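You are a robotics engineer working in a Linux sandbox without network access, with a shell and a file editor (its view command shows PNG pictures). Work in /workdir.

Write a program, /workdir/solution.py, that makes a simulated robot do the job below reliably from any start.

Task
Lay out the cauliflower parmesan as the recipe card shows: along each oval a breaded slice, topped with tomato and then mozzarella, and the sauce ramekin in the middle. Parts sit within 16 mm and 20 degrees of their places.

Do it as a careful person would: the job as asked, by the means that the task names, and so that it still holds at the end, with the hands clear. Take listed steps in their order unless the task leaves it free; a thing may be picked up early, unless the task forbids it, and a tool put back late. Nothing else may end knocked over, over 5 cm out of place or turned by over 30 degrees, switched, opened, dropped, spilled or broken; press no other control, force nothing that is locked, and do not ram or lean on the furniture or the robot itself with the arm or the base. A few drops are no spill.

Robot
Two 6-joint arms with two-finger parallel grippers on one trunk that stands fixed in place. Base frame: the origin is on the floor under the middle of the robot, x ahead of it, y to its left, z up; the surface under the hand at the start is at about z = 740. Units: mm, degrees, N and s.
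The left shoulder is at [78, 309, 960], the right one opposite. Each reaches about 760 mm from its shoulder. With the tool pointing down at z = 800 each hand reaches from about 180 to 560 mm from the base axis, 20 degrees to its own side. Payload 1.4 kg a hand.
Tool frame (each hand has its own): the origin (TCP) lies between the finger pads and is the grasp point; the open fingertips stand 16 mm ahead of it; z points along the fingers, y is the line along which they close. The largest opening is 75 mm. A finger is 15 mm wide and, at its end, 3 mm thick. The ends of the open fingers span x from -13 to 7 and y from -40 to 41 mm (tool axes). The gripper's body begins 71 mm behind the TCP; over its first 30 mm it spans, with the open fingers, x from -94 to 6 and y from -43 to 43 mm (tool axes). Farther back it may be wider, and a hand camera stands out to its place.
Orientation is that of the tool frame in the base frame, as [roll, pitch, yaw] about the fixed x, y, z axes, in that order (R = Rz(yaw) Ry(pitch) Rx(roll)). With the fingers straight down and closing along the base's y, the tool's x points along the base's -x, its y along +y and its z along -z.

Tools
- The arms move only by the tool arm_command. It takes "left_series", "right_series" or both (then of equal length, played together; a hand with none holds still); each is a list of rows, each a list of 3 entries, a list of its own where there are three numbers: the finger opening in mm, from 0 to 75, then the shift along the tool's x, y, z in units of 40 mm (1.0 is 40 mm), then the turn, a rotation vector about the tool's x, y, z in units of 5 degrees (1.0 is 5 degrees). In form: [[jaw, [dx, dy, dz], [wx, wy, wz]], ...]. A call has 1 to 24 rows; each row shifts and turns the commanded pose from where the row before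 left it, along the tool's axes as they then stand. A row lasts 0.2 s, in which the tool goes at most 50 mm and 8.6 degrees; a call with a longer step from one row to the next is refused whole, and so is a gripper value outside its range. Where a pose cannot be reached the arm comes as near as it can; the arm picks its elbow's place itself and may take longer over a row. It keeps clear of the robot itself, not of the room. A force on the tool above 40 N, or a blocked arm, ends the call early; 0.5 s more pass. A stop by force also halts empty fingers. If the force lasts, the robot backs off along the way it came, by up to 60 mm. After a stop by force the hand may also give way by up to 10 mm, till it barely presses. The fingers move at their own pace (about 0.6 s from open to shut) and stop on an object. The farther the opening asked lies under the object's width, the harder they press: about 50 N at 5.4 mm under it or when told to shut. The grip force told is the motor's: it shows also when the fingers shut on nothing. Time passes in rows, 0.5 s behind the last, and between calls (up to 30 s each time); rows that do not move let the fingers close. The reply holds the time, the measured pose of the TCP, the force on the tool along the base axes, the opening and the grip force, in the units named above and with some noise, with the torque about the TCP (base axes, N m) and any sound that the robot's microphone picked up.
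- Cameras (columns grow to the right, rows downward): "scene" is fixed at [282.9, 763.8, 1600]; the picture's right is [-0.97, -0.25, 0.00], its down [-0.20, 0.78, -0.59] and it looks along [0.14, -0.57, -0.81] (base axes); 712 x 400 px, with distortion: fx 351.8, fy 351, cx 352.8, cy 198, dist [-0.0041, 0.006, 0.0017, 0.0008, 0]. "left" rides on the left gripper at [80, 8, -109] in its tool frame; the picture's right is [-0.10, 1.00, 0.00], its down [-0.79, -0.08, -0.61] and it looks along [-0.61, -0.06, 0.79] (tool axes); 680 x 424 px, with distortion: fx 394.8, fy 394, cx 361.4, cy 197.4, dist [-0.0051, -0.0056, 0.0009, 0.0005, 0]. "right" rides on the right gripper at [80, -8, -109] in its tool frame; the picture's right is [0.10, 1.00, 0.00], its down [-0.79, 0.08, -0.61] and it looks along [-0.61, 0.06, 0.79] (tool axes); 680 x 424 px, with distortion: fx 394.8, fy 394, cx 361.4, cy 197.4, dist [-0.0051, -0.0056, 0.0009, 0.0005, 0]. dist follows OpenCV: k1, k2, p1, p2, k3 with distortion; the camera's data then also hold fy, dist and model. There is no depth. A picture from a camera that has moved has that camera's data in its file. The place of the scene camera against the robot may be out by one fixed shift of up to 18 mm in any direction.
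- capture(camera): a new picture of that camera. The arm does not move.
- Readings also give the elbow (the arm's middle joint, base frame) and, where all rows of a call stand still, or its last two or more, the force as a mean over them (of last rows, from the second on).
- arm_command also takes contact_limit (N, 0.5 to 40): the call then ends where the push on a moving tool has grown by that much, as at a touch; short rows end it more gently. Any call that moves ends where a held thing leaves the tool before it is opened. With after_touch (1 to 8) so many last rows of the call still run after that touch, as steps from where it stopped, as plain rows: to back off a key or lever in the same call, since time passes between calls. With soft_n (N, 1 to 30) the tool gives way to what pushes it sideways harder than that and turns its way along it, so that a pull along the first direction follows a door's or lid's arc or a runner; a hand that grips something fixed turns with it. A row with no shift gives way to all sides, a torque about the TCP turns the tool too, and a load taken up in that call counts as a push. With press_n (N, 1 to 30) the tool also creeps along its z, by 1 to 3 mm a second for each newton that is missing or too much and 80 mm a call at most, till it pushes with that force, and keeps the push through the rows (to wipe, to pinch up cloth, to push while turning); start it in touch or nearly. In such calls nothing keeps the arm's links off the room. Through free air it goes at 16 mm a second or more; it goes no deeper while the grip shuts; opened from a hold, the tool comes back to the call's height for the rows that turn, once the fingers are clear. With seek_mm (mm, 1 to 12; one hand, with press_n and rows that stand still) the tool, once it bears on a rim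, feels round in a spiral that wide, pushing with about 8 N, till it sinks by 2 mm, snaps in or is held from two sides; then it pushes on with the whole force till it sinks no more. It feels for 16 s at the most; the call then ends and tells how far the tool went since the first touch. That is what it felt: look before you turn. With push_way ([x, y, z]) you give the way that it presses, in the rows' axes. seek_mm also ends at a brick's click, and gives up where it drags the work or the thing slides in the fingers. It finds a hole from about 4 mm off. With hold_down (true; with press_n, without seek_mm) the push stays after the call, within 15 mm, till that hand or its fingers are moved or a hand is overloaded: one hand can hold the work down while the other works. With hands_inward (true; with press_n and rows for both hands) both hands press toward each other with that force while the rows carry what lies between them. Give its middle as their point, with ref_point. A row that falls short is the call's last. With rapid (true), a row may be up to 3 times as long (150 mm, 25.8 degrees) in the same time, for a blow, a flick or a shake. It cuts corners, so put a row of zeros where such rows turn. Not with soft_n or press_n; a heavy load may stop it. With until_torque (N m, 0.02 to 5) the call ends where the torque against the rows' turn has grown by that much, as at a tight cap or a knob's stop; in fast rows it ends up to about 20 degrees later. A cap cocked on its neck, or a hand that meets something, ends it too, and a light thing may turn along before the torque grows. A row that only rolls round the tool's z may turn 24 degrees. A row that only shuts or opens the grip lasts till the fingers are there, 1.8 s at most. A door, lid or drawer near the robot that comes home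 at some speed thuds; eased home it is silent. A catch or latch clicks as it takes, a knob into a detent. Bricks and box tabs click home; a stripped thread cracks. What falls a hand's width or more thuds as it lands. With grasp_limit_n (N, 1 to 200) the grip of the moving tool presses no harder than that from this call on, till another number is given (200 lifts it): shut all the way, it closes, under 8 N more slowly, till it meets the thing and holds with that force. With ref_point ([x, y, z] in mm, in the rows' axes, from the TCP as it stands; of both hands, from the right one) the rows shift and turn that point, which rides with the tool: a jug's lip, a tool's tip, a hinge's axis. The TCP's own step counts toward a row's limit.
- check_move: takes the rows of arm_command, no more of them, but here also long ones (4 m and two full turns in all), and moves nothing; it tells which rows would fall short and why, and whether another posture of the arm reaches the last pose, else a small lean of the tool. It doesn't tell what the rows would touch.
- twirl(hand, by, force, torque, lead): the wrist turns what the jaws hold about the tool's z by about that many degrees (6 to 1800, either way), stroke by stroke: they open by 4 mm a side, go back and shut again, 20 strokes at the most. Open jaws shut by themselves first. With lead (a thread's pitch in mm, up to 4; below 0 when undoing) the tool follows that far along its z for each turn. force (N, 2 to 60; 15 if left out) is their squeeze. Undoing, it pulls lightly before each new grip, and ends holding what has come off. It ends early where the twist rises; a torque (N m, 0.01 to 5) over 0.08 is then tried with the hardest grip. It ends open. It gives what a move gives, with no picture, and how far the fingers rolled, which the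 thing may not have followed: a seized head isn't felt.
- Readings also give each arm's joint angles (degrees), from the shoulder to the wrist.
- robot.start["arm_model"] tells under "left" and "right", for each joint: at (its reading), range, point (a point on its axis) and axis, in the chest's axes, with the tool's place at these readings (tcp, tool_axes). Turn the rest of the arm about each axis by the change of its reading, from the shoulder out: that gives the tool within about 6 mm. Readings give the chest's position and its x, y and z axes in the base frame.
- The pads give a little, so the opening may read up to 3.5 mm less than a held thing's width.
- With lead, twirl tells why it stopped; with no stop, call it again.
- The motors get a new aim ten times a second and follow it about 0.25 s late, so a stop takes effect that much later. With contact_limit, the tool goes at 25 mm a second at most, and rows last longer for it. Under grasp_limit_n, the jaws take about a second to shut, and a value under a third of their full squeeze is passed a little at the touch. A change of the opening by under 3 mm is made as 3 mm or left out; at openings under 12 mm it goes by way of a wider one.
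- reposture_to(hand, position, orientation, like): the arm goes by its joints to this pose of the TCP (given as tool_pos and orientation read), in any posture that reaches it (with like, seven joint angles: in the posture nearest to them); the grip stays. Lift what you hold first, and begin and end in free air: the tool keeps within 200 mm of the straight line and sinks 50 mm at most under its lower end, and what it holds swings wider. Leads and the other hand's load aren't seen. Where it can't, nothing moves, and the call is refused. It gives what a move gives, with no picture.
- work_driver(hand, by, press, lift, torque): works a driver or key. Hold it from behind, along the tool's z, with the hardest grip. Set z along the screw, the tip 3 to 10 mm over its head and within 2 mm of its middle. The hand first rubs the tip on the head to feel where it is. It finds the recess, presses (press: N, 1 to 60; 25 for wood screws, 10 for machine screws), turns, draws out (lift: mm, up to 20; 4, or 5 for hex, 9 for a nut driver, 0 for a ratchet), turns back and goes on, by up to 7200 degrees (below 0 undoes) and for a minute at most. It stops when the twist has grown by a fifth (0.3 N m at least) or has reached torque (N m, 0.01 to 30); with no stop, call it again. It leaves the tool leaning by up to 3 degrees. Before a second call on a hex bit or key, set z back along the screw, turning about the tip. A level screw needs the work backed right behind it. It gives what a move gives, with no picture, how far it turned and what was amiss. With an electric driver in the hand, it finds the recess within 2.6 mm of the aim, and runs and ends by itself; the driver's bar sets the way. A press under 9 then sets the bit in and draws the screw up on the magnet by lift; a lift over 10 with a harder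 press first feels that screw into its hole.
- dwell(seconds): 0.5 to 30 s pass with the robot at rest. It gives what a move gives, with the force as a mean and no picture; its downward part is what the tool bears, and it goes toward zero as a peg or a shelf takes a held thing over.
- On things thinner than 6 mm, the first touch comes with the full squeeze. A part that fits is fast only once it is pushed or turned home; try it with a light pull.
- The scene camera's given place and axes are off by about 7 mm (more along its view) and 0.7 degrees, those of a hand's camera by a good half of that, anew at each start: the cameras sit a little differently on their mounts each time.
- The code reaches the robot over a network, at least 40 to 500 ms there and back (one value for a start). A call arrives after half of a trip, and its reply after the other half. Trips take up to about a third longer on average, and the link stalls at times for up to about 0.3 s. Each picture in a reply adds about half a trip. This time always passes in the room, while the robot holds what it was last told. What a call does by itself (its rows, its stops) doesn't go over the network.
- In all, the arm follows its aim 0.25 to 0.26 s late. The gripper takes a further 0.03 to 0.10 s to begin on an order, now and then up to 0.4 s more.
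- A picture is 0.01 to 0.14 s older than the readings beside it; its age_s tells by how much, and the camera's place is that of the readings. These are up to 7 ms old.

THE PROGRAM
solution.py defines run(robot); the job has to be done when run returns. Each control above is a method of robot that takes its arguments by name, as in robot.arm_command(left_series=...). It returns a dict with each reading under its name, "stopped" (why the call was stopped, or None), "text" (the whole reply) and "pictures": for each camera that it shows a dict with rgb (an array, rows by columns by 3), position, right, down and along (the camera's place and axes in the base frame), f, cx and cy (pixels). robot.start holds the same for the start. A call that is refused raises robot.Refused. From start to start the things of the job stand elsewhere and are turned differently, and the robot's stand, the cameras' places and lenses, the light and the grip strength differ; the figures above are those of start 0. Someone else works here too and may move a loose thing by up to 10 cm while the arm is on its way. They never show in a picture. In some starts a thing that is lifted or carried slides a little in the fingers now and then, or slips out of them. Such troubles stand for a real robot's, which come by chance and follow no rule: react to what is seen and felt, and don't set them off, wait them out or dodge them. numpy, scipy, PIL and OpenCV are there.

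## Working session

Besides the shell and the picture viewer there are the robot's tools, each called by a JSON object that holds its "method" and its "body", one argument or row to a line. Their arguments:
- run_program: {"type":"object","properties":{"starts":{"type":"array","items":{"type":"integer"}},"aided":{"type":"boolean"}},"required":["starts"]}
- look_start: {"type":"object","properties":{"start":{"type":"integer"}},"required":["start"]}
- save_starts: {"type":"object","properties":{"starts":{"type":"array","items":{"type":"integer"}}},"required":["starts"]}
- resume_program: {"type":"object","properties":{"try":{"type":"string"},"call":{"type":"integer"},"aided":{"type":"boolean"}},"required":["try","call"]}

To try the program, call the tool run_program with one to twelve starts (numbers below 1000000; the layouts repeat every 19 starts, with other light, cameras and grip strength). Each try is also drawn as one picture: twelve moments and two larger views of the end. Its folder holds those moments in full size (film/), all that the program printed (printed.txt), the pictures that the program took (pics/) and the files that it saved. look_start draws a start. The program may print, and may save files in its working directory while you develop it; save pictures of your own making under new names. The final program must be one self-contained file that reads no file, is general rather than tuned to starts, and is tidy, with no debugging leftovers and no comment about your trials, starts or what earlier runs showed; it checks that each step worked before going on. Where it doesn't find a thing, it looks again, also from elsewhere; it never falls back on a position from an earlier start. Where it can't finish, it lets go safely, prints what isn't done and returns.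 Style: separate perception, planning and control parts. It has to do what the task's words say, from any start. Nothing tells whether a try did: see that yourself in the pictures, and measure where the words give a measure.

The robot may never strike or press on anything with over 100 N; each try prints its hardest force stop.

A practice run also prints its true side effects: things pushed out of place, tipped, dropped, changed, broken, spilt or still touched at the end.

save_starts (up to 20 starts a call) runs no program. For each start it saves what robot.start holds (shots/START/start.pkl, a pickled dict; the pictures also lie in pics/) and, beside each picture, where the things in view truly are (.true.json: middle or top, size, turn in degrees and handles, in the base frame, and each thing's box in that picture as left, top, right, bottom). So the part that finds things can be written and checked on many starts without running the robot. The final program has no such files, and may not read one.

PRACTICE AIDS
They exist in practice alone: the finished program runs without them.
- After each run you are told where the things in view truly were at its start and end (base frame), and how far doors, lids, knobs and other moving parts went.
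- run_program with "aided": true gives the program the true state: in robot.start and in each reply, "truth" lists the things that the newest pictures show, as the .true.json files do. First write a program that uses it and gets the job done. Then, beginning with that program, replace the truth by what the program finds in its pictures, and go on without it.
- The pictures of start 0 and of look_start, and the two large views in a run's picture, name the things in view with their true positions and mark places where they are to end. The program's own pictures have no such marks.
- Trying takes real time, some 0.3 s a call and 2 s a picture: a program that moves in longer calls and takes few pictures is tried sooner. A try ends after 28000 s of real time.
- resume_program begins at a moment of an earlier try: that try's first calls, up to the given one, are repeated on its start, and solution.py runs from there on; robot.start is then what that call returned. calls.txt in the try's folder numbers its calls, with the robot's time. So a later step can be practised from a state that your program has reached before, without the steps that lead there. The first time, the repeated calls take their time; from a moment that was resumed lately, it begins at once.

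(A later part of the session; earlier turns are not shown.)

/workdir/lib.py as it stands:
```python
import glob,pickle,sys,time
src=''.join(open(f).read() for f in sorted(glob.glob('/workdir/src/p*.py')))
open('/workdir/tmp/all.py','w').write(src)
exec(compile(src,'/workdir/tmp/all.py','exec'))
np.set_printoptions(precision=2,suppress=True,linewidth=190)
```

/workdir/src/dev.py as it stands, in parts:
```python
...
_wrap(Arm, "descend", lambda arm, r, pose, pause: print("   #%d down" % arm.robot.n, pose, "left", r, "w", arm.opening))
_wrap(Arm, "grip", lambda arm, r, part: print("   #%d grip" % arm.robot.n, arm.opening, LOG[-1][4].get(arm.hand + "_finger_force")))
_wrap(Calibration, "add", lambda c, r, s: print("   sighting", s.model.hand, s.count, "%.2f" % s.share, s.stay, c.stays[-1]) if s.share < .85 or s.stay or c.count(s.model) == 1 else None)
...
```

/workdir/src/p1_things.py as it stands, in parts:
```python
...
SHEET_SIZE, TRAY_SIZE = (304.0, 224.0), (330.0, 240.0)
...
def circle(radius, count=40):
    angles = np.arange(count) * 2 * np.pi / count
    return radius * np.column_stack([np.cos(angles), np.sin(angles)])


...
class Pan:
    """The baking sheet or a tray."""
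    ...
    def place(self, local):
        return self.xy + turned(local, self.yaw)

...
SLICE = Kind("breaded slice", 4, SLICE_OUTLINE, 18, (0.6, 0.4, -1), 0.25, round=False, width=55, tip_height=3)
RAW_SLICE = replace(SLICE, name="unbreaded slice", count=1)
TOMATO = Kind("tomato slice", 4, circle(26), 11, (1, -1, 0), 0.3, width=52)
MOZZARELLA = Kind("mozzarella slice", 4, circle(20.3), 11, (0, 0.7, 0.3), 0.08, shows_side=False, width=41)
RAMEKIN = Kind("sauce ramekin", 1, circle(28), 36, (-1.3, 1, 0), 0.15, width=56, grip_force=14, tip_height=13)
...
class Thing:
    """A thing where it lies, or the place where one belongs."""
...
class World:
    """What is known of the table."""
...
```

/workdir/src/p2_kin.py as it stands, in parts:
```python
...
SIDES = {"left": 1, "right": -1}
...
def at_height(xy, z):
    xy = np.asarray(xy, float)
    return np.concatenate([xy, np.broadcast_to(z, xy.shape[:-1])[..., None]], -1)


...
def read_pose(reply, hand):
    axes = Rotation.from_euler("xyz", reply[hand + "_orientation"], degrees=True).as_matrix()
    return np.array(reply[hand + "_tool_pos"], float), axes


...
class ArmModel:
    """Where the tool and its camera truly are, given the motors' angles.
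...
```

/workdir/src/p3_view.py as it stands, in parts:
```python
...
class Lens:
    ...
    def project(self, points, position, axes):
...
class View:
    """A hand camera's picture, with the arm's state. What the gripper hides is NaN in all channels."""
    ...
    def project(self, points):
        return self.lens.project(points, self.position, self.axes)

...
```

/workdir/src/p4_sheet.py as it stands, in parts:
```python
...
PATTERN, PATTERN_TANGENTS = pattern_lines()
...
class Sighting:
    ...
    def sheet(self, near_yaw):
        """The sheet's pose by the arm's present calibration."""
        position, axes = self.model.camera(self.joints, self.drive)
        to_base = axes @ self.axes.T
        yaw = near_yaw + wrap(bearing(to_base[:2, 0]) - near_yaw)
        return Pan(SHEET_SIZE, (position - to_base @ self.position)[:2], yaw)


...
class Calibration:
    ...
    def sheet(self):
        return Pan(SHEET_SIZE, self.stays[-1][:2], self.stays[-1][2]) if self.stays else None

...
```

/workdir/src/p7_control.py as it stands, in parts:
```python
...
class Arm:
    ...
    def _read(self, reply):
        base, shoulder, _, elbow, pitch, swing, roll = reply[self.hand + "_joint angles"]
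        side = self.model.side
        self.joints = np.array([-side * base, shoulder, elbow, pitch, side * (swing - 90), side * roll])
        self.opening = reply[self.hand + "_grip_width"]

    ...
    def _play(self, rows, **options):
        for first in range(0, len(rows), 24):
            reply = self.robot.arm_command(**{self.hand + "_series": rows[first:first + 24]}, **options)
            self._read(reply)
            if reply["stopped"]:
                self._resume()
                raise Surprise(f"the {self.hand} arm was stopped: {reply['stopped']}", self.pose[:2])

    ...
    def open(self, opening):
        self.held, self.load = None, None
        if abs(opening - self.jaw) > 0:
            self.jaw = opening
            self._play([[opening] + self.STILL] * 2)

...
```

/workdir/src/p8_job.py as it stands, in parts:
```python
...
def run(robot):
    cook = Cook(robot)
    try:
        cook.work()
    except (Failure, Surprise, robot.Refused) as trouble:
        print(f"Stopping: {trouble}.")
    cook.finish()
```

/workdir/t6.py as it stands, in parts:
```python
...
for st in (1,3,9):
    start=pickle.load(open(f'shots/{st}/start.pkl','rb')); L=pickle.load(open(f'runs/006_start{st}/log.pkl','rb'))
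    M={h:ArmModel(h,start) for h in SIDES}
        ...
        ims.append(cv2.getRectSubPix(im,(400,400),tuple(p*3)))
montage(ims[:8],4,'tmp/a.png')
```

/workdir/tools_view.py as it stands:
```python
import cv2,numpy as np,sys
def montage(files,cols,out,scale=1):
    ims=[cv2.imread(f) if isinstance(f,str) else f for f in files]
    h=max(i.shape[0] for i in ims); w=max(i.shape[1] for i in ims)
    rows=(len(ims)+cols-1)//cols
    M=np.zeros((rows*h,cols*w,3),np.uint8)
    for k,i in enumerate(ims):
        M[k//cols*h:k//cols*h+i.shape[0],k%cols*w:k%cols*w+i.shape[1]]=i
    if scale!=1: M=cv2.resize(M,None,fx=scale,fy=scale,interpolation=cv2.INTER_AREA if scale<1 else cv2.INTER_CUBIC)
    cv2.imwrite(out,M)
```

```bash
cd /workdir && cat > logs.py <<'EOF'
from lib import *
from tools_view import montage
def load(run):
    d=glob.glob(f'/workdir/runs/{run}*')[0] if not run.startswith('/') else run
    return pickle.load(open(d+'/log.pkl','rb'))
def mkview(start,d,errors=None):
    m=ArmModel(d['hand'],start); m.errors=d['errors'] if errors is None else errors
    pic=dict(d['pic']); pic['rgb']=cv2.imdecode(pic['rgb'],1)
    return View(pic,m,d['drive'],d['opening'],d['load'])
KN={k.name:k for k in (SLICE,RAW_SLICE,TOMATO,MOZZARELLA,RAMEKIN)}
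def mkworld(w):
    W=World(); W.sheet=w['sheet'] and Pan(SHEET_SIZE,*w['sheet']); W.trays=[Pan(TRAY_SIZE,*t) for t in w['trays']]
    W.things=[Thing(KN[n],xy,yaw,z) for n,xy,yaw,z in w['things']]; return W
def draw(start,l,over=True):
    v=mkview(start,l[2]); im=v.rgb[...,::-1].copy(); W=mkworld(l[2]['world'])
    if over:
        for t in W.things:
            for q in v.project(at_height(t.outline,t.top)): 
                if abs(q).max()<2000: cv2.circle(im,tuple(np.round(q).astype(int)),1,(255,0,0),-1)
        if W.sheet:
            for q in v.project(at_height(W.sheet.place(PATTERN[::3]),744)):
                if abs(q).max()<2000: cv2.circle(im,tuple(np.round(q).astype(int)),1,(0,160,0),-1)
    cv2.putText(im,'#%d %s'%(l[1],l[2]['hand']),(5,415),0,.7,(0,255,255),2); return im
def show(run,lo,hi=None,cols=3,over=True,scale=1,out='tmp/a.png'):
    start,L=load(run); ns=lo if hi is None else range(lo,hi+1)
    ims=[draw(start,l,over) for l in L if l[0]=='view' and l[1] in ns]; montage(ims,min(cols,len(ims)),out,scale); print(len(ims),'views')
def calls(run,lo,hi):
    start,L=load(run)
    for l in L:
        if l[0]=='call' and lo<=l[1]<=hi and l[2]!='capture':
            r=l[4]; print(l[1],l[2],l[3] if l[2]=='arm_command' else '',r.get('time_s'),[(r.get(h+'_tool_pos'),r.get(h+'_grip_width'),r.get(h+'_finger_force')) for h in SIDES if r.get(h+'_tool_pos',[0,0,0])[2]<900],r.get('stopped') or '',r.get('sound',''))
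EOF
python - <<'EOF'
import sys; sys.path.insert(0,'/workdir')
from logs import *
calls('008',137,144); calls('008',240,262); calls('008',277,283)
start,L=load('008'); print([l[4]['text'] for l in L if l[0]=='call' and l[1] in (241,281)])
show('008',[143,235,245,262,267,302])
EOF
```

```text
137 arm_command {} 348.7 [([524.0, 449.8, 761.8], 75.1, 0.0)]  
138 arm_command {'grasp_limit_n': 4.5} 351.8 [([525.2, 449.9, 763.0], 53.6, 6.3)]  
139 arm_command {} 354.6 [([522.2, 449.8, 811.5], 53.6, 6.7)]  
140 arm_command {} 356.2 [([522.7, 448.4, 820.6], 53.6, 6.1)]  
141 arm_command {} 361.9 [([348.2, 151.6, 834.6], 53.6, 6.5)]  
142 arm_command {} 363.8 [([336.5, 128.5, 835.7], 53.6, 6.2)]  
144 arm_command {} 366.4 [([394.6, 154.2, 822.2], 53.6, 6.0)]  
240 arm_command {} 563.6 [([496.0, -253.6, 763.4], 70.9, 0.0)]  
241 arm_command {'grasp_limit_n': 4.5} 566.1 [([497.3, -253.5, 763.1], 45.4, 11.4)]  
242 arm_command {} 568.9 [([493.9, -253.7, 817.3], 42.7, 4.8)]  
243 arm_command {} 574.4 [([441.7, 78.2, 848.0], 42.7, 4.4)]  
244 arm_command {} 576.1 [([439.6, 94.0, 849.1], 42.8, 4.6)]  
246 arm_command {} 578.8 [([394.1, 151.0, 827.6], 42.7, 4.7)]  
247 arm_command {} 580.8 [([393.8, 155.4, 803.1], 42.8, 4.6)]  
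248 arm_command {} 582.3 [([389.1, 146.7, 792.8], 42.7, 4.6)]  
249 arm_command {} 583.7 [([393.4, 147.0, 795.5], 42.8, 5.2)]  
250 arm_command {} 585.1 [([397.5, 156.3, 806.1], 42.8, 5.3)]  
251 arm_command {} 586.5 [([397.7, 153.7, 805.7], 42.8, 4.8)]  
252 arm_command {} 588.4 [([394.3, 152.8, 788.1], 42.8, 4.6)]  
253 arm_command {} 590.0 [([395.9, 151.1, 786.0], 42.8, 4.2)]  
254 arm_command {} 591.4 [([394.6, 152.0, 785.7], 42.8, 4.9)]  
255 arm_command {} 592.8 [([394.7, 153.2, 784.9], 42.8, 5.3)]  
256 arm_command {} 594.2 [([395.7, 152.5, 785.2], 42.8, 4.8)]  
257 arm_command {} 595.6 [([394.4, 153.1, 784.8], 42.8, 4.8)]  
258 arm_command {} 596.8 [([393.1, 152.1, 781.7], 70.7, 0.1)]  
259 arm_command {} 599.2 [([394.3, 148.2, 811.0], 70.7, 0.1)]  
260 arm_command {} 600.8 [([394.7, 145.5, 814.6], 70.7, 0.0)]  
261 arm_command {} 602.8 [([354.5, 143.5, 867.3], 70.7, 0.1)]  
277 arm_command {} 635.2 [([406.1, -165.6, 760.6], 70.9, 0.1)]  
278 arm_command {} 636.6 [([404.2, -166.8, 760.4], 70.9, 0.0)]  
279 arm_command {'grasp_limit_n': 4.5} 639.0 [([402.7, -167.8, 760.4], 47.9, 3.0)]  
280 arm_command {} 641.8 [([401.1, -161.4, 804.5], 38.3, 6.8)]  
281 arm_command {} 643.0 [([401.0, -161.3, 804.8], 75.1, 0.0)]  
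282 arm_command {} 644.6 [([399.7, -161.3, 814.8], 75.1, 0.1)]  
283 arm_command {} 645.8 [([399.7, -161.4, 815.2], 75.1, 0.1)]  
["time_s: 566.1\nleft_tool_pos: [256.6, 467.2, 954.2]\nleft_orientation: [-179.0, -1.3, -141.6]\nleft_force: [0.3, 0.2, -1.5]\nleft_mean force: [0.3, -0.14, -1.18]\nleft_ft_torque: [0.04, -0.02, -0.01]\nleft_grip_width: 74.0\nleft_finger_force: 0.0\nleft_joint angles: [-40.6, 8.0, 0.0, 102.1, 71.2, 89.1, -2.2]\nleft_elbow: [103.1, 336.9, 1221.0]\nright_tool_pos: [497.3, -253.5, 763.1]\nright_orientation: [-179.5, 19.5, -128.9]\nright_force: [-1.5, 0.7, 2.5]\nright_mean force: [-0.4, 0.31, 1.47]\nright_ft_torque: [-0.02, 0.06, -0.01]\nright_grip_width: 45.4\nright_finger_force: 11.4\nright_joint angles: [4.9, 44.0, 0.0, 94.5, 27.3, 76.4, -44.4]\nright_elbow: [262.9, -282.8, 1150.1]\nright joints allow a turn about the tool's z of: [170.0, -70.0]\nchest position: [0.2, -0.1, 959.9]\nchest axes: [[1.0, 0.0, 0.0], [0.0, 1.0, 0.0], [0.0, 0.0, 1.0]]", "time_s: 643.0\nleft_tool_pos: [401.0, -161.3, 804.8]\nleft_orientation: [179.4, 26.8, 128.0]\nleft_force: [0.4, -1.5, -1.0]\nleft_mean force: [0.68, -0.96, -1.37]\nleft_ft_torque: [-0.08, 0.03, 0.01]\nleft_grip_width: 75.1\nleft_finger_force: 0.0\nleft_joint angles: [53.8, 63.3, 0.0, 49.5, 40.5, 91.4, 1.6]\nleft_elbow: [211.2, 94.2, 1078.9]\nright_tool_pos: [260.1, -469.1, 951.9]\nright_orientation: [-179.5, -0.4, 141.0]\nright_force: [-0.9, 1.5, -0.5]\nright_mean force: [-1.16, 1.53, -0.51]\nright_ft_torque: [-0.04, 0.03, -0.02]\nright_grip_width: 70.7\nright_finger_force: 0.1\nright_joint angles: [-39.8, 8.0, 0.0, 102.5, 69.9, 90.5, -0.7]\nright_elbow: [104.0, -335.9, 1221.0]\nleft joints allow a turn about the tool's z of: [120.0, -120.0]\nchest position: [0.2, -0.1, 959.9]\nchest axes: [[1.0, 0.0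, 0.0], [0.0, 1.0, 0.0], [0.0, 0.0, 1.0]]"]
6 views
```

View /workdir/tmp/a.png

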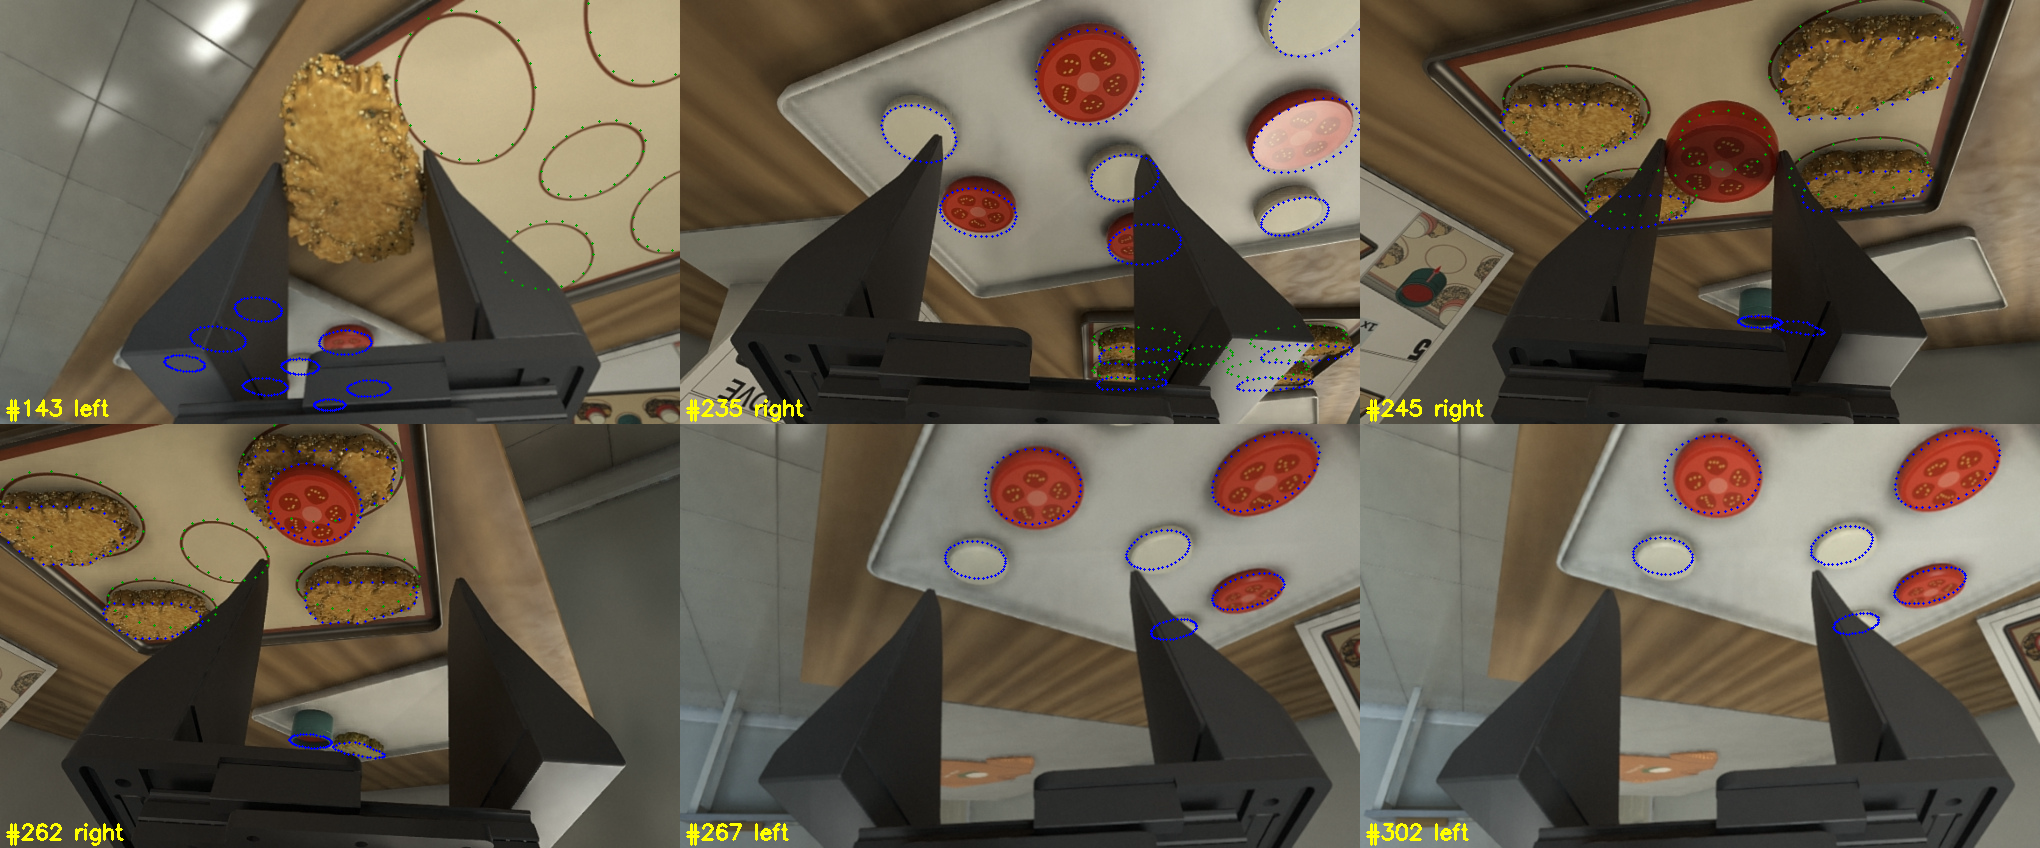

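```bash
cd /workdir && sed -n 236,244p runs/008_start0/calls.txt | cut -c1-200; cat > solution.py <<'EOF'
S=[[0,0,0],[0,0,0]]
def run(robot):
    def do(jaw,n=1,tag='',**k):
        r=robot.arm_command(right_series=[[jaw]+S]*n,**k); print(tag,jaw,k,r['time_s'],r['right_grip_width'],r['right_finger_force'],r['stopped']); return r
    for j in (58,54,51,48,45):
        do(j,1,grasp_limit_n=4); do(j,3)
    do(58,2); robot.capture(camera='right')
    for lim in (1,1.5,2,3):
        do(0,1,grasp_limit_n=lim)
        for k in range(4): do(0,2)
        do(58,2)
    robot.capture(camera='right')
    for j in (49,47):
        do(j,1,grasp_limit_n=3); do(j,3); do(58,2)
EOF
```

```text
236 555.6 s arm_command
237 557.6 s arm_command
238 559.8 s arm_command
239 562.0 s arm_command
240 563.6 s arm_command
241 566.1 s arm_command
242 568.9 s arm_command
243 574.4 s arm_command
244 576.1 s arm_command
```

{"method": "resume_program", "body": {
  "try": "008_start0",
  "call": 240,
  "aided": true
}}

```text
start 0: the program ran to its end; ended at 611 s after 43 calls; force stops 0; side effects: none; picture: runs/009_start0/film.png
truly, at the start (base frame, mm): lined baking sheet middle [495.0, 171.0, 747.0], turned -19.0 degrees; breaded cauliflower slice middle [416.0, 562.0, 753.0], turned -83.0 degrees; tomato slice middle [404.0, -169.0, 749.0], turned -94.0 degrees; vegan mozzarella slice middle [409.0, -96.0, 749.0], turned -94.0 degrees; breaded cauliflower slice middle [423.0, 444.0, 753.0], turned 90.0 degrees; tomato slice middle [509.0, -102.0, 749.0], turned -44.0 degrees; vegan mozzarella slice middle [399.0, -241.0, 749.0], turned -94.0 degrees; breaded cauliflower slice middle [516.0, 568.0, 753.0], turned 97.0 degrees; tomato slice middle [499.0, -248.0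, 749.0], turned 6.0 degrees; vegan mozzarella slice middle [504.0, -175.0, 749.0], turned -94.0 degrees; breaded cauliflower slice middle [523.0, 450.0, 753.0], turned -90.0 degrees; tomato slice middle [604.0, -181.0, 749.0], turned 56.0 degrees; vegan mozzarella slice middle [599.0, -254.0, 749.0], turned -94.0 degrees; sauce ramekin middle [628.0, 455.0, 762.0], turned -87.0 degrees; topping tray middle [504.0, -175.0, 747.0], turned -94.0 degrees; cauliflower tray middle [525.0, 509.0, 747.0], turned -87.0 degrees
truly, at the end (base frame, mm): lined baking sheet middle [495.0, 171.0, 747.0], turned -19.0 degrees; breaded cauliflower slice middle [426.0, 249.0, 753.0], turned -20.0 degrees; tomato slice middle [404.0, -169.0, 749.0], turned -94.0 degrees; vegan mozzarella slice middle [409.0, -96.0, 749.0], turned -94.0 degrees; breaded cauliflower slice middle [560.0, 96.0, 753.0], turned -21.0 degrees; tomato slice middle [509.0, -102.0, 749.0], turned -44.0 degrees; vegan mozzarella slice middle [399.0, -241.0, 749.0], turned -94.0 degrees; breaded cauliflower slice middle [594.0, 188.0, 753.0], turned -19.0 degrees; tomato slice middle [503.0, -246.0, 749.0], turned 14.0 degrees; vegan mozzarella slice middle [504.0, -175.0, 749.0], turned -94.0 degrees; breaded cauliflower slice middle [393.0, 150.0, 753.0], turned -21.0 degrees; tomato slice middle [604.0, -181.0, 749.0], turned 56.0 degrees; vegan mozzarella slice middle [599.0, -254.0, 749.0], turned -94.0 degrees; sauce ramekin middle [628.0, 455.0, 762.0], turned -87.0 degrees; topping tray middle [504.0, -175.0, 747.0], turned -94.0 degrees; cauliflower tray middle [525.0, 509.0, 747.0], turned -87.0 degrees
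 58 {'grasp_limit_n': 4} 564.9 58.0 0.1 None
 58 {} 566.1 58.0 0.1 None
 54 {'grasp_limit_n': 4} 567.1 54.0 0.1 None
 54 {} 568.3 54.0 0.1 None
 51 {'grasp_limit_n': 4} 569.1 50.2 0.4 None
 51 {} 570.3 50.0 0.7 None
 48 {'grasp_limit_n': 4} 571.6 47.9 1.1 None
 48 {} 572.8 47.9 1.6 None
 45 {'grasp_limit_n': 4} 574.1 45.4 2.3 None
 45 {} 575.8 45.0 1.7 None
 58 {} 577.0 58.0 0.0 None
 0 {'grasp_limit_n': 1} 579.0 44.6 5.9 None
 0 {} 580.0 43.7 2.5 None
 0 {} 581.0 43.7 2.5 None
 0 {} 582.0 43.7 1.7 None
 0 {} 583.0 43.7 2.3 None
 58 {} 584.2 57.8 0.1 None
 0 {'grasp_limit_n': 1.5} 585.6 45.9 5.4 None
 0 {} 586.5 45.2 1.9 None
 0 {} 587.5 45.2 1.1 None
 0 {} 588.5 45.2 1.8 None
 0 {} 589.5 45.2 1.6 None
 58 {} 590.7 58.1 0.1 None
 0 {'grasp_limit_n': 2} 592.3 44.5 9.1 None
 0 {} 593.3 41.9 3.9 None
 0 {} 594.3 41.9 3.8 None
 0 {} 595.3 41.9 3.8 None
 0 {} 596.3 41.9 3.5 None
 58 {} 597.5 58.0 0.0 None
 0 {'grasp_limit_n': 3} 599.0 44.6 11.0 None
 0 {} 600.0 42.8 3.3 None
 0 {} 601.0 43.0 3.2 None
 0 {} 602.0 43.0 2.5 None
 0 {} 603.0 43.0 2.7 None
 58 {} 604.2 58.0 0.0 None
 49 {'grasp_limit_n': 3} 605.5 48.1 0.6 None
 49 {} 606.7 48.1 0.4 None
 58 {} 607.7 58.0 0.1 None
 47 {'grasp_limit_n': 3} 608.9 47.2 9.1 None
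 47 {} 609.3 44.6 1.5 stopped in row 1 (right hand): the held thing left the tool; the commanded pose is now the measured one
 58 {} 610.5 57.4 0.0 None
```

```bash
cd /workdir && ls runs/009_start0/pics | tail; python - <<'EOF'
import sys,glob; sys.path.insert(0,'/workdir')
from tools_view import *
f=sorted(glob.glob('/workdir/runs/009_start0/pics/*right.png'))[-2:]
montage([cv2.imread(x)[60:280,220:480] for x in f],2,'/workdir/tmp/a.png',3)
EOF
grep -i -n -B1 -A3 "dent\|squash\|broken" runs/008_start0/*.txt | head -20; ls runs/008_start0
```

```text
298_right.json
298_right.png
324_right.json
324_right.png
calls.txt
film
film.png
log.pkl
pics
printed.txt
solution.py
trace.txt
```

View /workdir/tmp/a.png

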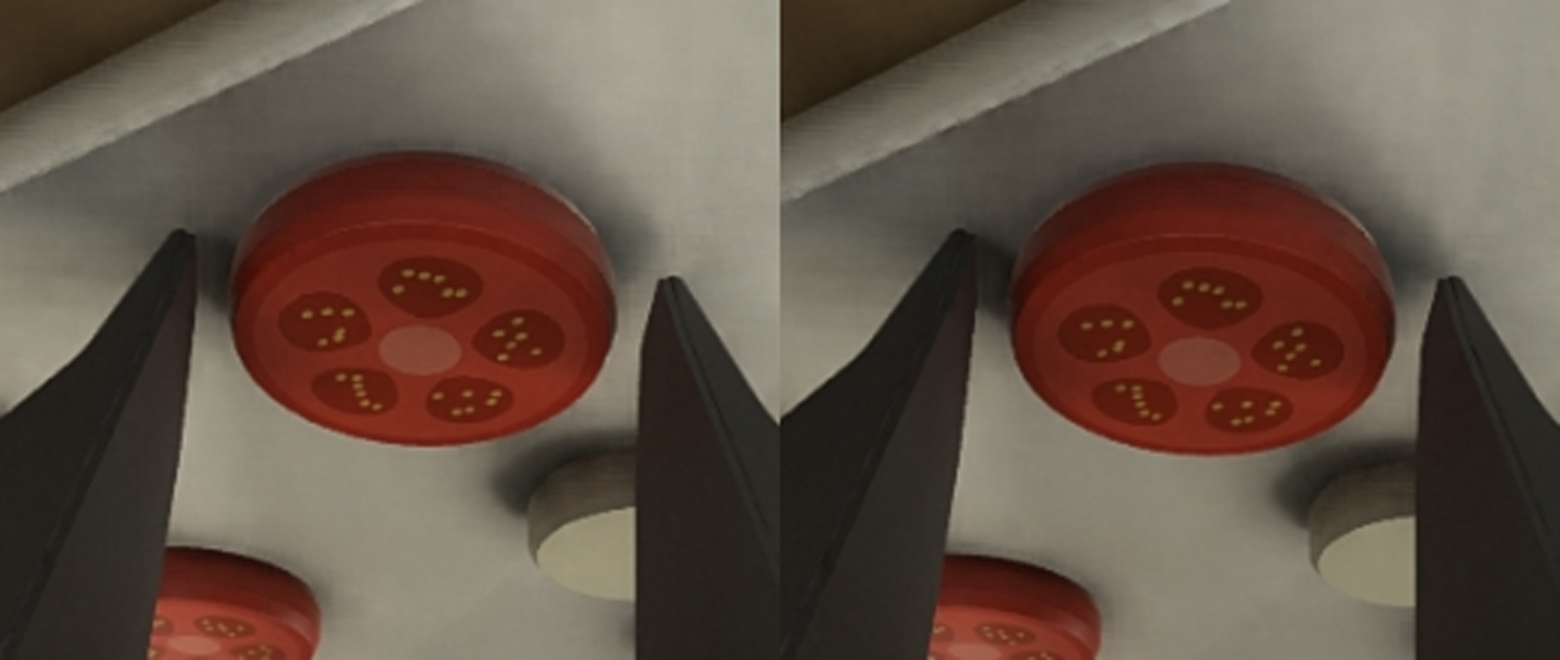

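```bash
cd /workdir && python - <<'EOF'
import sys; sys.path.insert(0,'/workdir')
from logs import *
start,L=load('008')
M=[l for l in L if l[0]=='move']
prev={}
for l in M:
    d=l[2]; p=prev.get(d['hand']); prev[d['hand']]=d
    if p and (127<=l[1]<=137 or 246<=l[1]<=257):
        print(l[1],'need',d['want']-p['joints'],'err',d['joints']-d['want'],'lead',d['command']-d['joints'],'xyz',(d['pose']-d['goal'])[:3].round(1))
EOF
```

```text
128 need [-1.3   1.79  3.7  -4.84 -2.29  2.76] err [ 0.1   0.21 -0.5   0.34  0.09 -0.36] lead [-0.52  1.1   1.55 -1.63 -1.18  1.21] xyz [-0.2  2.8  1.1]
129 need [-0.1   1.65  3.6  -5.3  -0.09  0.36] err [ 0.1  -0.35  0.3  -0.3  -0.11  0.34] lead [-0.59  1.45  1.25 -1.33 -1.07  0.82] xyz [-0.4  2.3  2.1]
130 need [-0.1   0.35 -0.3   0.3   0.11 -0.34] err [-0.    0.55  0.1  -0.1   0.19 -0.46] lead [-0.59  0.86  1.14 -1.22  0.98 -0.32] xyz [-2.   1.  -4.5]
131 need [ 0.   -0.55 -0.1   0.1  -0.19  0.46] err [-0.    0.55 -0.6   0.5  -0.11  0.04] lead [-0.59  0.31 -0.06  0.58 -1.14  0.78] xyz [-0.6  1.3 -1.8]
132 need [ 0.    1.38  2.31 -4.13  0.11 -0.04] err [-0.   -0.38 -0.21 -0.27  0.19 -0.16] lead [-0.55  1.24  1.29 -1.45  0.82  0.92] xyz [2.9 2.4 4.6]
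133 need [ 0.    0.85  0.49 -0.49 -0.19  0.16] err [-0.    0.15 -0.59  0.39 -0.31  0.14] lead [-0.58  1.1   1.88 -1.84 -1.05  0.77] xyz [0.7 1.  1.6]
134 need [ 0.   -0.15  0.59 -0.39  0.31 -0.14] err [-0.1  -0.05  0.61 -0.41  0.19 -0.16] lead [-0.49 -1.85  1.28 -1.43  0.96 -0.65] xyz [-2.2  0.2 -2.6]
135 need [ 0.1   0.05 -0.61  0.41 -0.19  0.16] err [ 0.2   0.15  0.21  0.19 -0.11  0.04] lead [ 0.06  1.   -0.12  0.69 -1.13  0.86] xyz [-2.4  0.9 -1.7]
136 need [-0.2  -0.15 -0.21 -0.19  0.11 -0.04] err [-0.1   0.15  0.21  0.09  0.19 -0.16] lead [-0.54  0.85 -0.33  0.6   0.85 -0.63] xyz [-1.8  0.3 -1.7]
137 need [ 0.1  -0.15 -0.21 -0.09 -0.19  0.16] err [ 0.2   0.15 -0.29  0.09 -0.41  0.14] lead [ 0.01  0.85 -0.04  0.6  -0.94  0.77] xyz [0.7 1.  0.2]
246 need [ 7.45  6.41 -6.88 -0.52 -1.91 -6.9 ] err [ 0.05 -0.31 -0.12  0.42 -0.19 -0.1 ] lead [ 0.33  1.47 -0.85  0.53 -0.75 -0.83] xyz [ 0.9 -1.   3.9]
247 need [-0.05  0.17  5.56 -5.72  0.19  0.1 ] err [ 0.05 -0.07 -0.26 -0.28  0.71  0.1 ] lead [ 0.23  1.54  1.21 -1.49  0.74  0.67] xyz [0.4 2.5 2.7]
248 need [-0.05  0.07  0.26  0.28 -0.71 -0.1 ] err [ 0.15 -0.07  1.84 -0.08  0.11 -0.1 ] lead [ 0.13  1.61 -0.63  0.84 -0.86 -0.81] xyz [-5.4 -4.8 -7.9]
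249 need [-0.15  0.07 -1.84  0.08 -0.11  0.1 ] err [-0.25  0.23  0.84  0.22  0.01  0.  ] lead [-0.12  1.38 -1.46  0.62 -0.83  0.79] xyz [-1.7 -4.8 -5.9]
250 need [ 0.25 -0.23 -0.84 -0.22 -0.01 -0.  ] err [ 0.05  0.23 -1.16 -0.08 -0.09  0.  ] lead [ 0.28 -1.84 -0.3  -1.6  -0.73  0.79] xyz [3.1 2.8 3.2]
251 need [-0.05 -0.23  1.16  0.08  0.09 -0.  ] err [-0.25  0.03 -0.76  0.02  0.31  0.1 ] lead [-0.2  -1.87  1.1   0.69  1.17  0.69] xyz [2.8 1.8 3.1]
252 need [ 0.25  0.4   2.87 -2.55 -0.31 -0.1 ] err [ 0.15 -0.5   1.13 -1.05 -0.09 -0.1 ] lead [ 0.12  1.58 -0.03 -0.57 -0.96 -0.79] xyz [-0.3  1.1  0.3]
253 need [-0.15  0.74 -0.46  0.14  0.09  0.1 ] err [-0.25 -0.44  0.36 -0.04  0.21  0.  ] lead [-0.32  2.01 -1.06  0.73  1.02  0.81] xyz [ 0.7 -0.3  2.9]
254 need [ 0.25  0.44 -0.36  0.04 -0.21 -0.  ] err [ 0.05 -0.14 -0.14  0.36 -0.09  0.  ] lead [ 0.04  2.15 -0.92  0.33 -1.11  0.81] xyz [-0.4  0.1  2.3]
255 need [-0.05  0.14  0.14 -0.36  0.09 -0.  ] err [-0.05 -0.24  0.16 -0.24  0.21  0.  ] lead [ 0.14  2.39  0.72 -1.74  0.87  0.81] xyz [1.1 0.1 2.1]
256 need [ 0.05  0.24 -0.16  0.24 -0.21 -0.  ] err [-0.05 -0.14 -0.14 -0.04 -0.09  0.1 ] lead [ 0.14  2.52 -0.94  0.6  -1.26  0.71] xyz [1.8 0.6 2.6]
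257 need [ 0.05  0.14  0.14  0.04  0.09 -0.1 ] err [ 0.05 -0.24  0.16 -0.14  0.21 -0.1 ] lead [ 0.04  2.64  0.69  0.7   0.73 -0.78] xyz [0.1 1.1 2.1]
```

```bash
cd /workdir && cat > t8.py <<'EOF'
from logs import *
for run in sys.argv[1:]:
  start,L=load(run)
  for h in SIDES:
    M=[l[2] for l in L if l[0]=='move' and l[2]['hand']==h]
    J=np.array([d['joints'] for d in M]); C=np.array([d['command'] for d in M]); Wt=np.array([d['want'] for d in M])
    mv=np.diff(J,axis=0); lead=(C-J)[1:]; need=Wt[1:]-J[:-1]; err=(J-Wt)[1:]
    print(run,h,len(M))
    for j in range(6):
        s=''
        for sg in (1,-1):
            for lo,hi in ((.1,.6),(.6,1.5),(1.5,4),(4,200)):
                k=(need[:,j]*sg>lo)&(need[:,j]*sg<=hi)
                s+=' |%3d %5.2f %4.2f'%(k.sum(),lead[k,j].mean(),err[k,j].std()) if k.sum()>2 else ' |              '
        print(j+1,s)
EOF
python t8.py 008; python - <<'EOF'
import sys; sys.path.insert(0,'/workdir')
from logs import *
start,L=load('008')
W,H=600,300; ims=[]
for h in SIDES:
    M=[l[2] for l in L if l[0]=='move' and l[2]['hand']==h]
    J=np.array([d['joints'] for d in M]); C=np.array([d['command'] for d in M]); mv=np.diff(J,axis=0); lead=(C-J)[1:]; J=J[1:]
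    for j in (1,2,3):
        im=np.full((H,W,3),255,np.uint8); lo,hi=J[:,j].min(),J[:,j].max()
        for y in (-2,-1,0,1,2): cv2.line(im,(0,int(H/2-y*55)),(W,int(H/2-y*55)),(200,200,200))
        for a,l,m in zip(J[:,j],lead[:,j],mv[:,j]):
            cv2.circle(im,(int((a-lo)/(hi-lo)*(W-1)),int(H/2-l*55)),2,(160,160,160) if abs(m)<.15 else (0,170,0) if abs(m)<2.5 else (0,0,255) if m>0 else (255,0,0),-1)
        cv2.putText(im,'%s j%d %.0f..%.0f'%(h,j+1,lo,hi),(5,20),0,.6,(0,0,0)); ims.append(im)
montage(ims,3,'/workdir/tmp/a.png')
EOF
```

```text
008 left 447
1  | 31  0.25 0.10 |               |  5  0.49 0.15 |108 10.97 19.10 | 52 -0.32 0.10 |  6 -0.50 0.15 |  5 -0.80 0.50 |103 -15.61 22.17
2  | 49  2.27 0.25 | 44  2.11 0.53 | 43  4.05 6.88 |125 21.36 21.63 | 31 -0.45 0.26 | 16 -0.35 0.51 | 27 -1.43 0.67 | 83 -2.15 13.47
3  | 25  0.06 0.39 | 19 -0.55 2.23 | 26  0.09 0.66 | 98  2.22 19.65 | 50 -1.43 0.76 | 27 -2.38 0.52 | 34 -3.44 5.22 |144 -18.26 23.65
4  | 38  1.32 1.85 | 21  1.08 3.92 | 43  2.20 2.74 | 94  5.04 7.45 | 32 -0.74 0.62 | 31 -0.79 0.47 | 36  0.50 3.39 |122 -8.95 16.66
5  | 80  0.83 0.22 | 11  1.00 0.34 | 29  1.38 3.36 | 53  2.19 3.43 | 74 -0.51 0.32 | 18 -1.00 2.44 | 24 -1.72 1.78 | 80 -10.00 9.83
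6  | 80  0.66 1.12 |               |  6  0.67 0.83 | 89 18.07 33.88 | 55 -0.45 0.34 |               |  4 -2.43 0.84 |124 -16.63 25.79
008 right 225
1  |  4  0.19 0.05 |               |  9  0.31 0.11 | 57 11.23 17.67 |  4 -0.29 0.04 |  4 -0.38 0.06 |  5 -1.78 3.21 |132 -38.39 31.25
2  |  9  1.94 0.22 |  6 -0.21 1.45 |  9  5.89 7.93 | 80 10.28 17.12 |  3 -0.95 0.63 |               |  6 -0.34 0.30 |109 -14.36 16.52
3  |  4  0.33 0.70 |  3 -0.28 0.50 |  4  5.81 6.78 |116 21.51 24.93 |  6 -0.58 0.41 |  6 -4.31 9.23 |  4 15.87 30.46 | 81 -9.75 21.18
4  |  8  0.07 0.21 |  5 -4.17 6.59 | 12 -0.07 3.33 | 50  3.41 6.85 |  4 -0.99 0.26 |  3 -3.68 4.55 | 22 -2.59 5.64 |112 -11.02 8.86
5  |  7  0.12 0.42 | 11  0.68 1.40 | 19  3.53 2.32 |123 15.02 14.27 |  9 -0.64 0.32 |               |  7 -0.88 1.12 | 42 -2.34 7.63
6  |               |               |               | 57  7.50 35.02 |  6 -0.78 0.02 |               |               |139 -51.25 48.04
```

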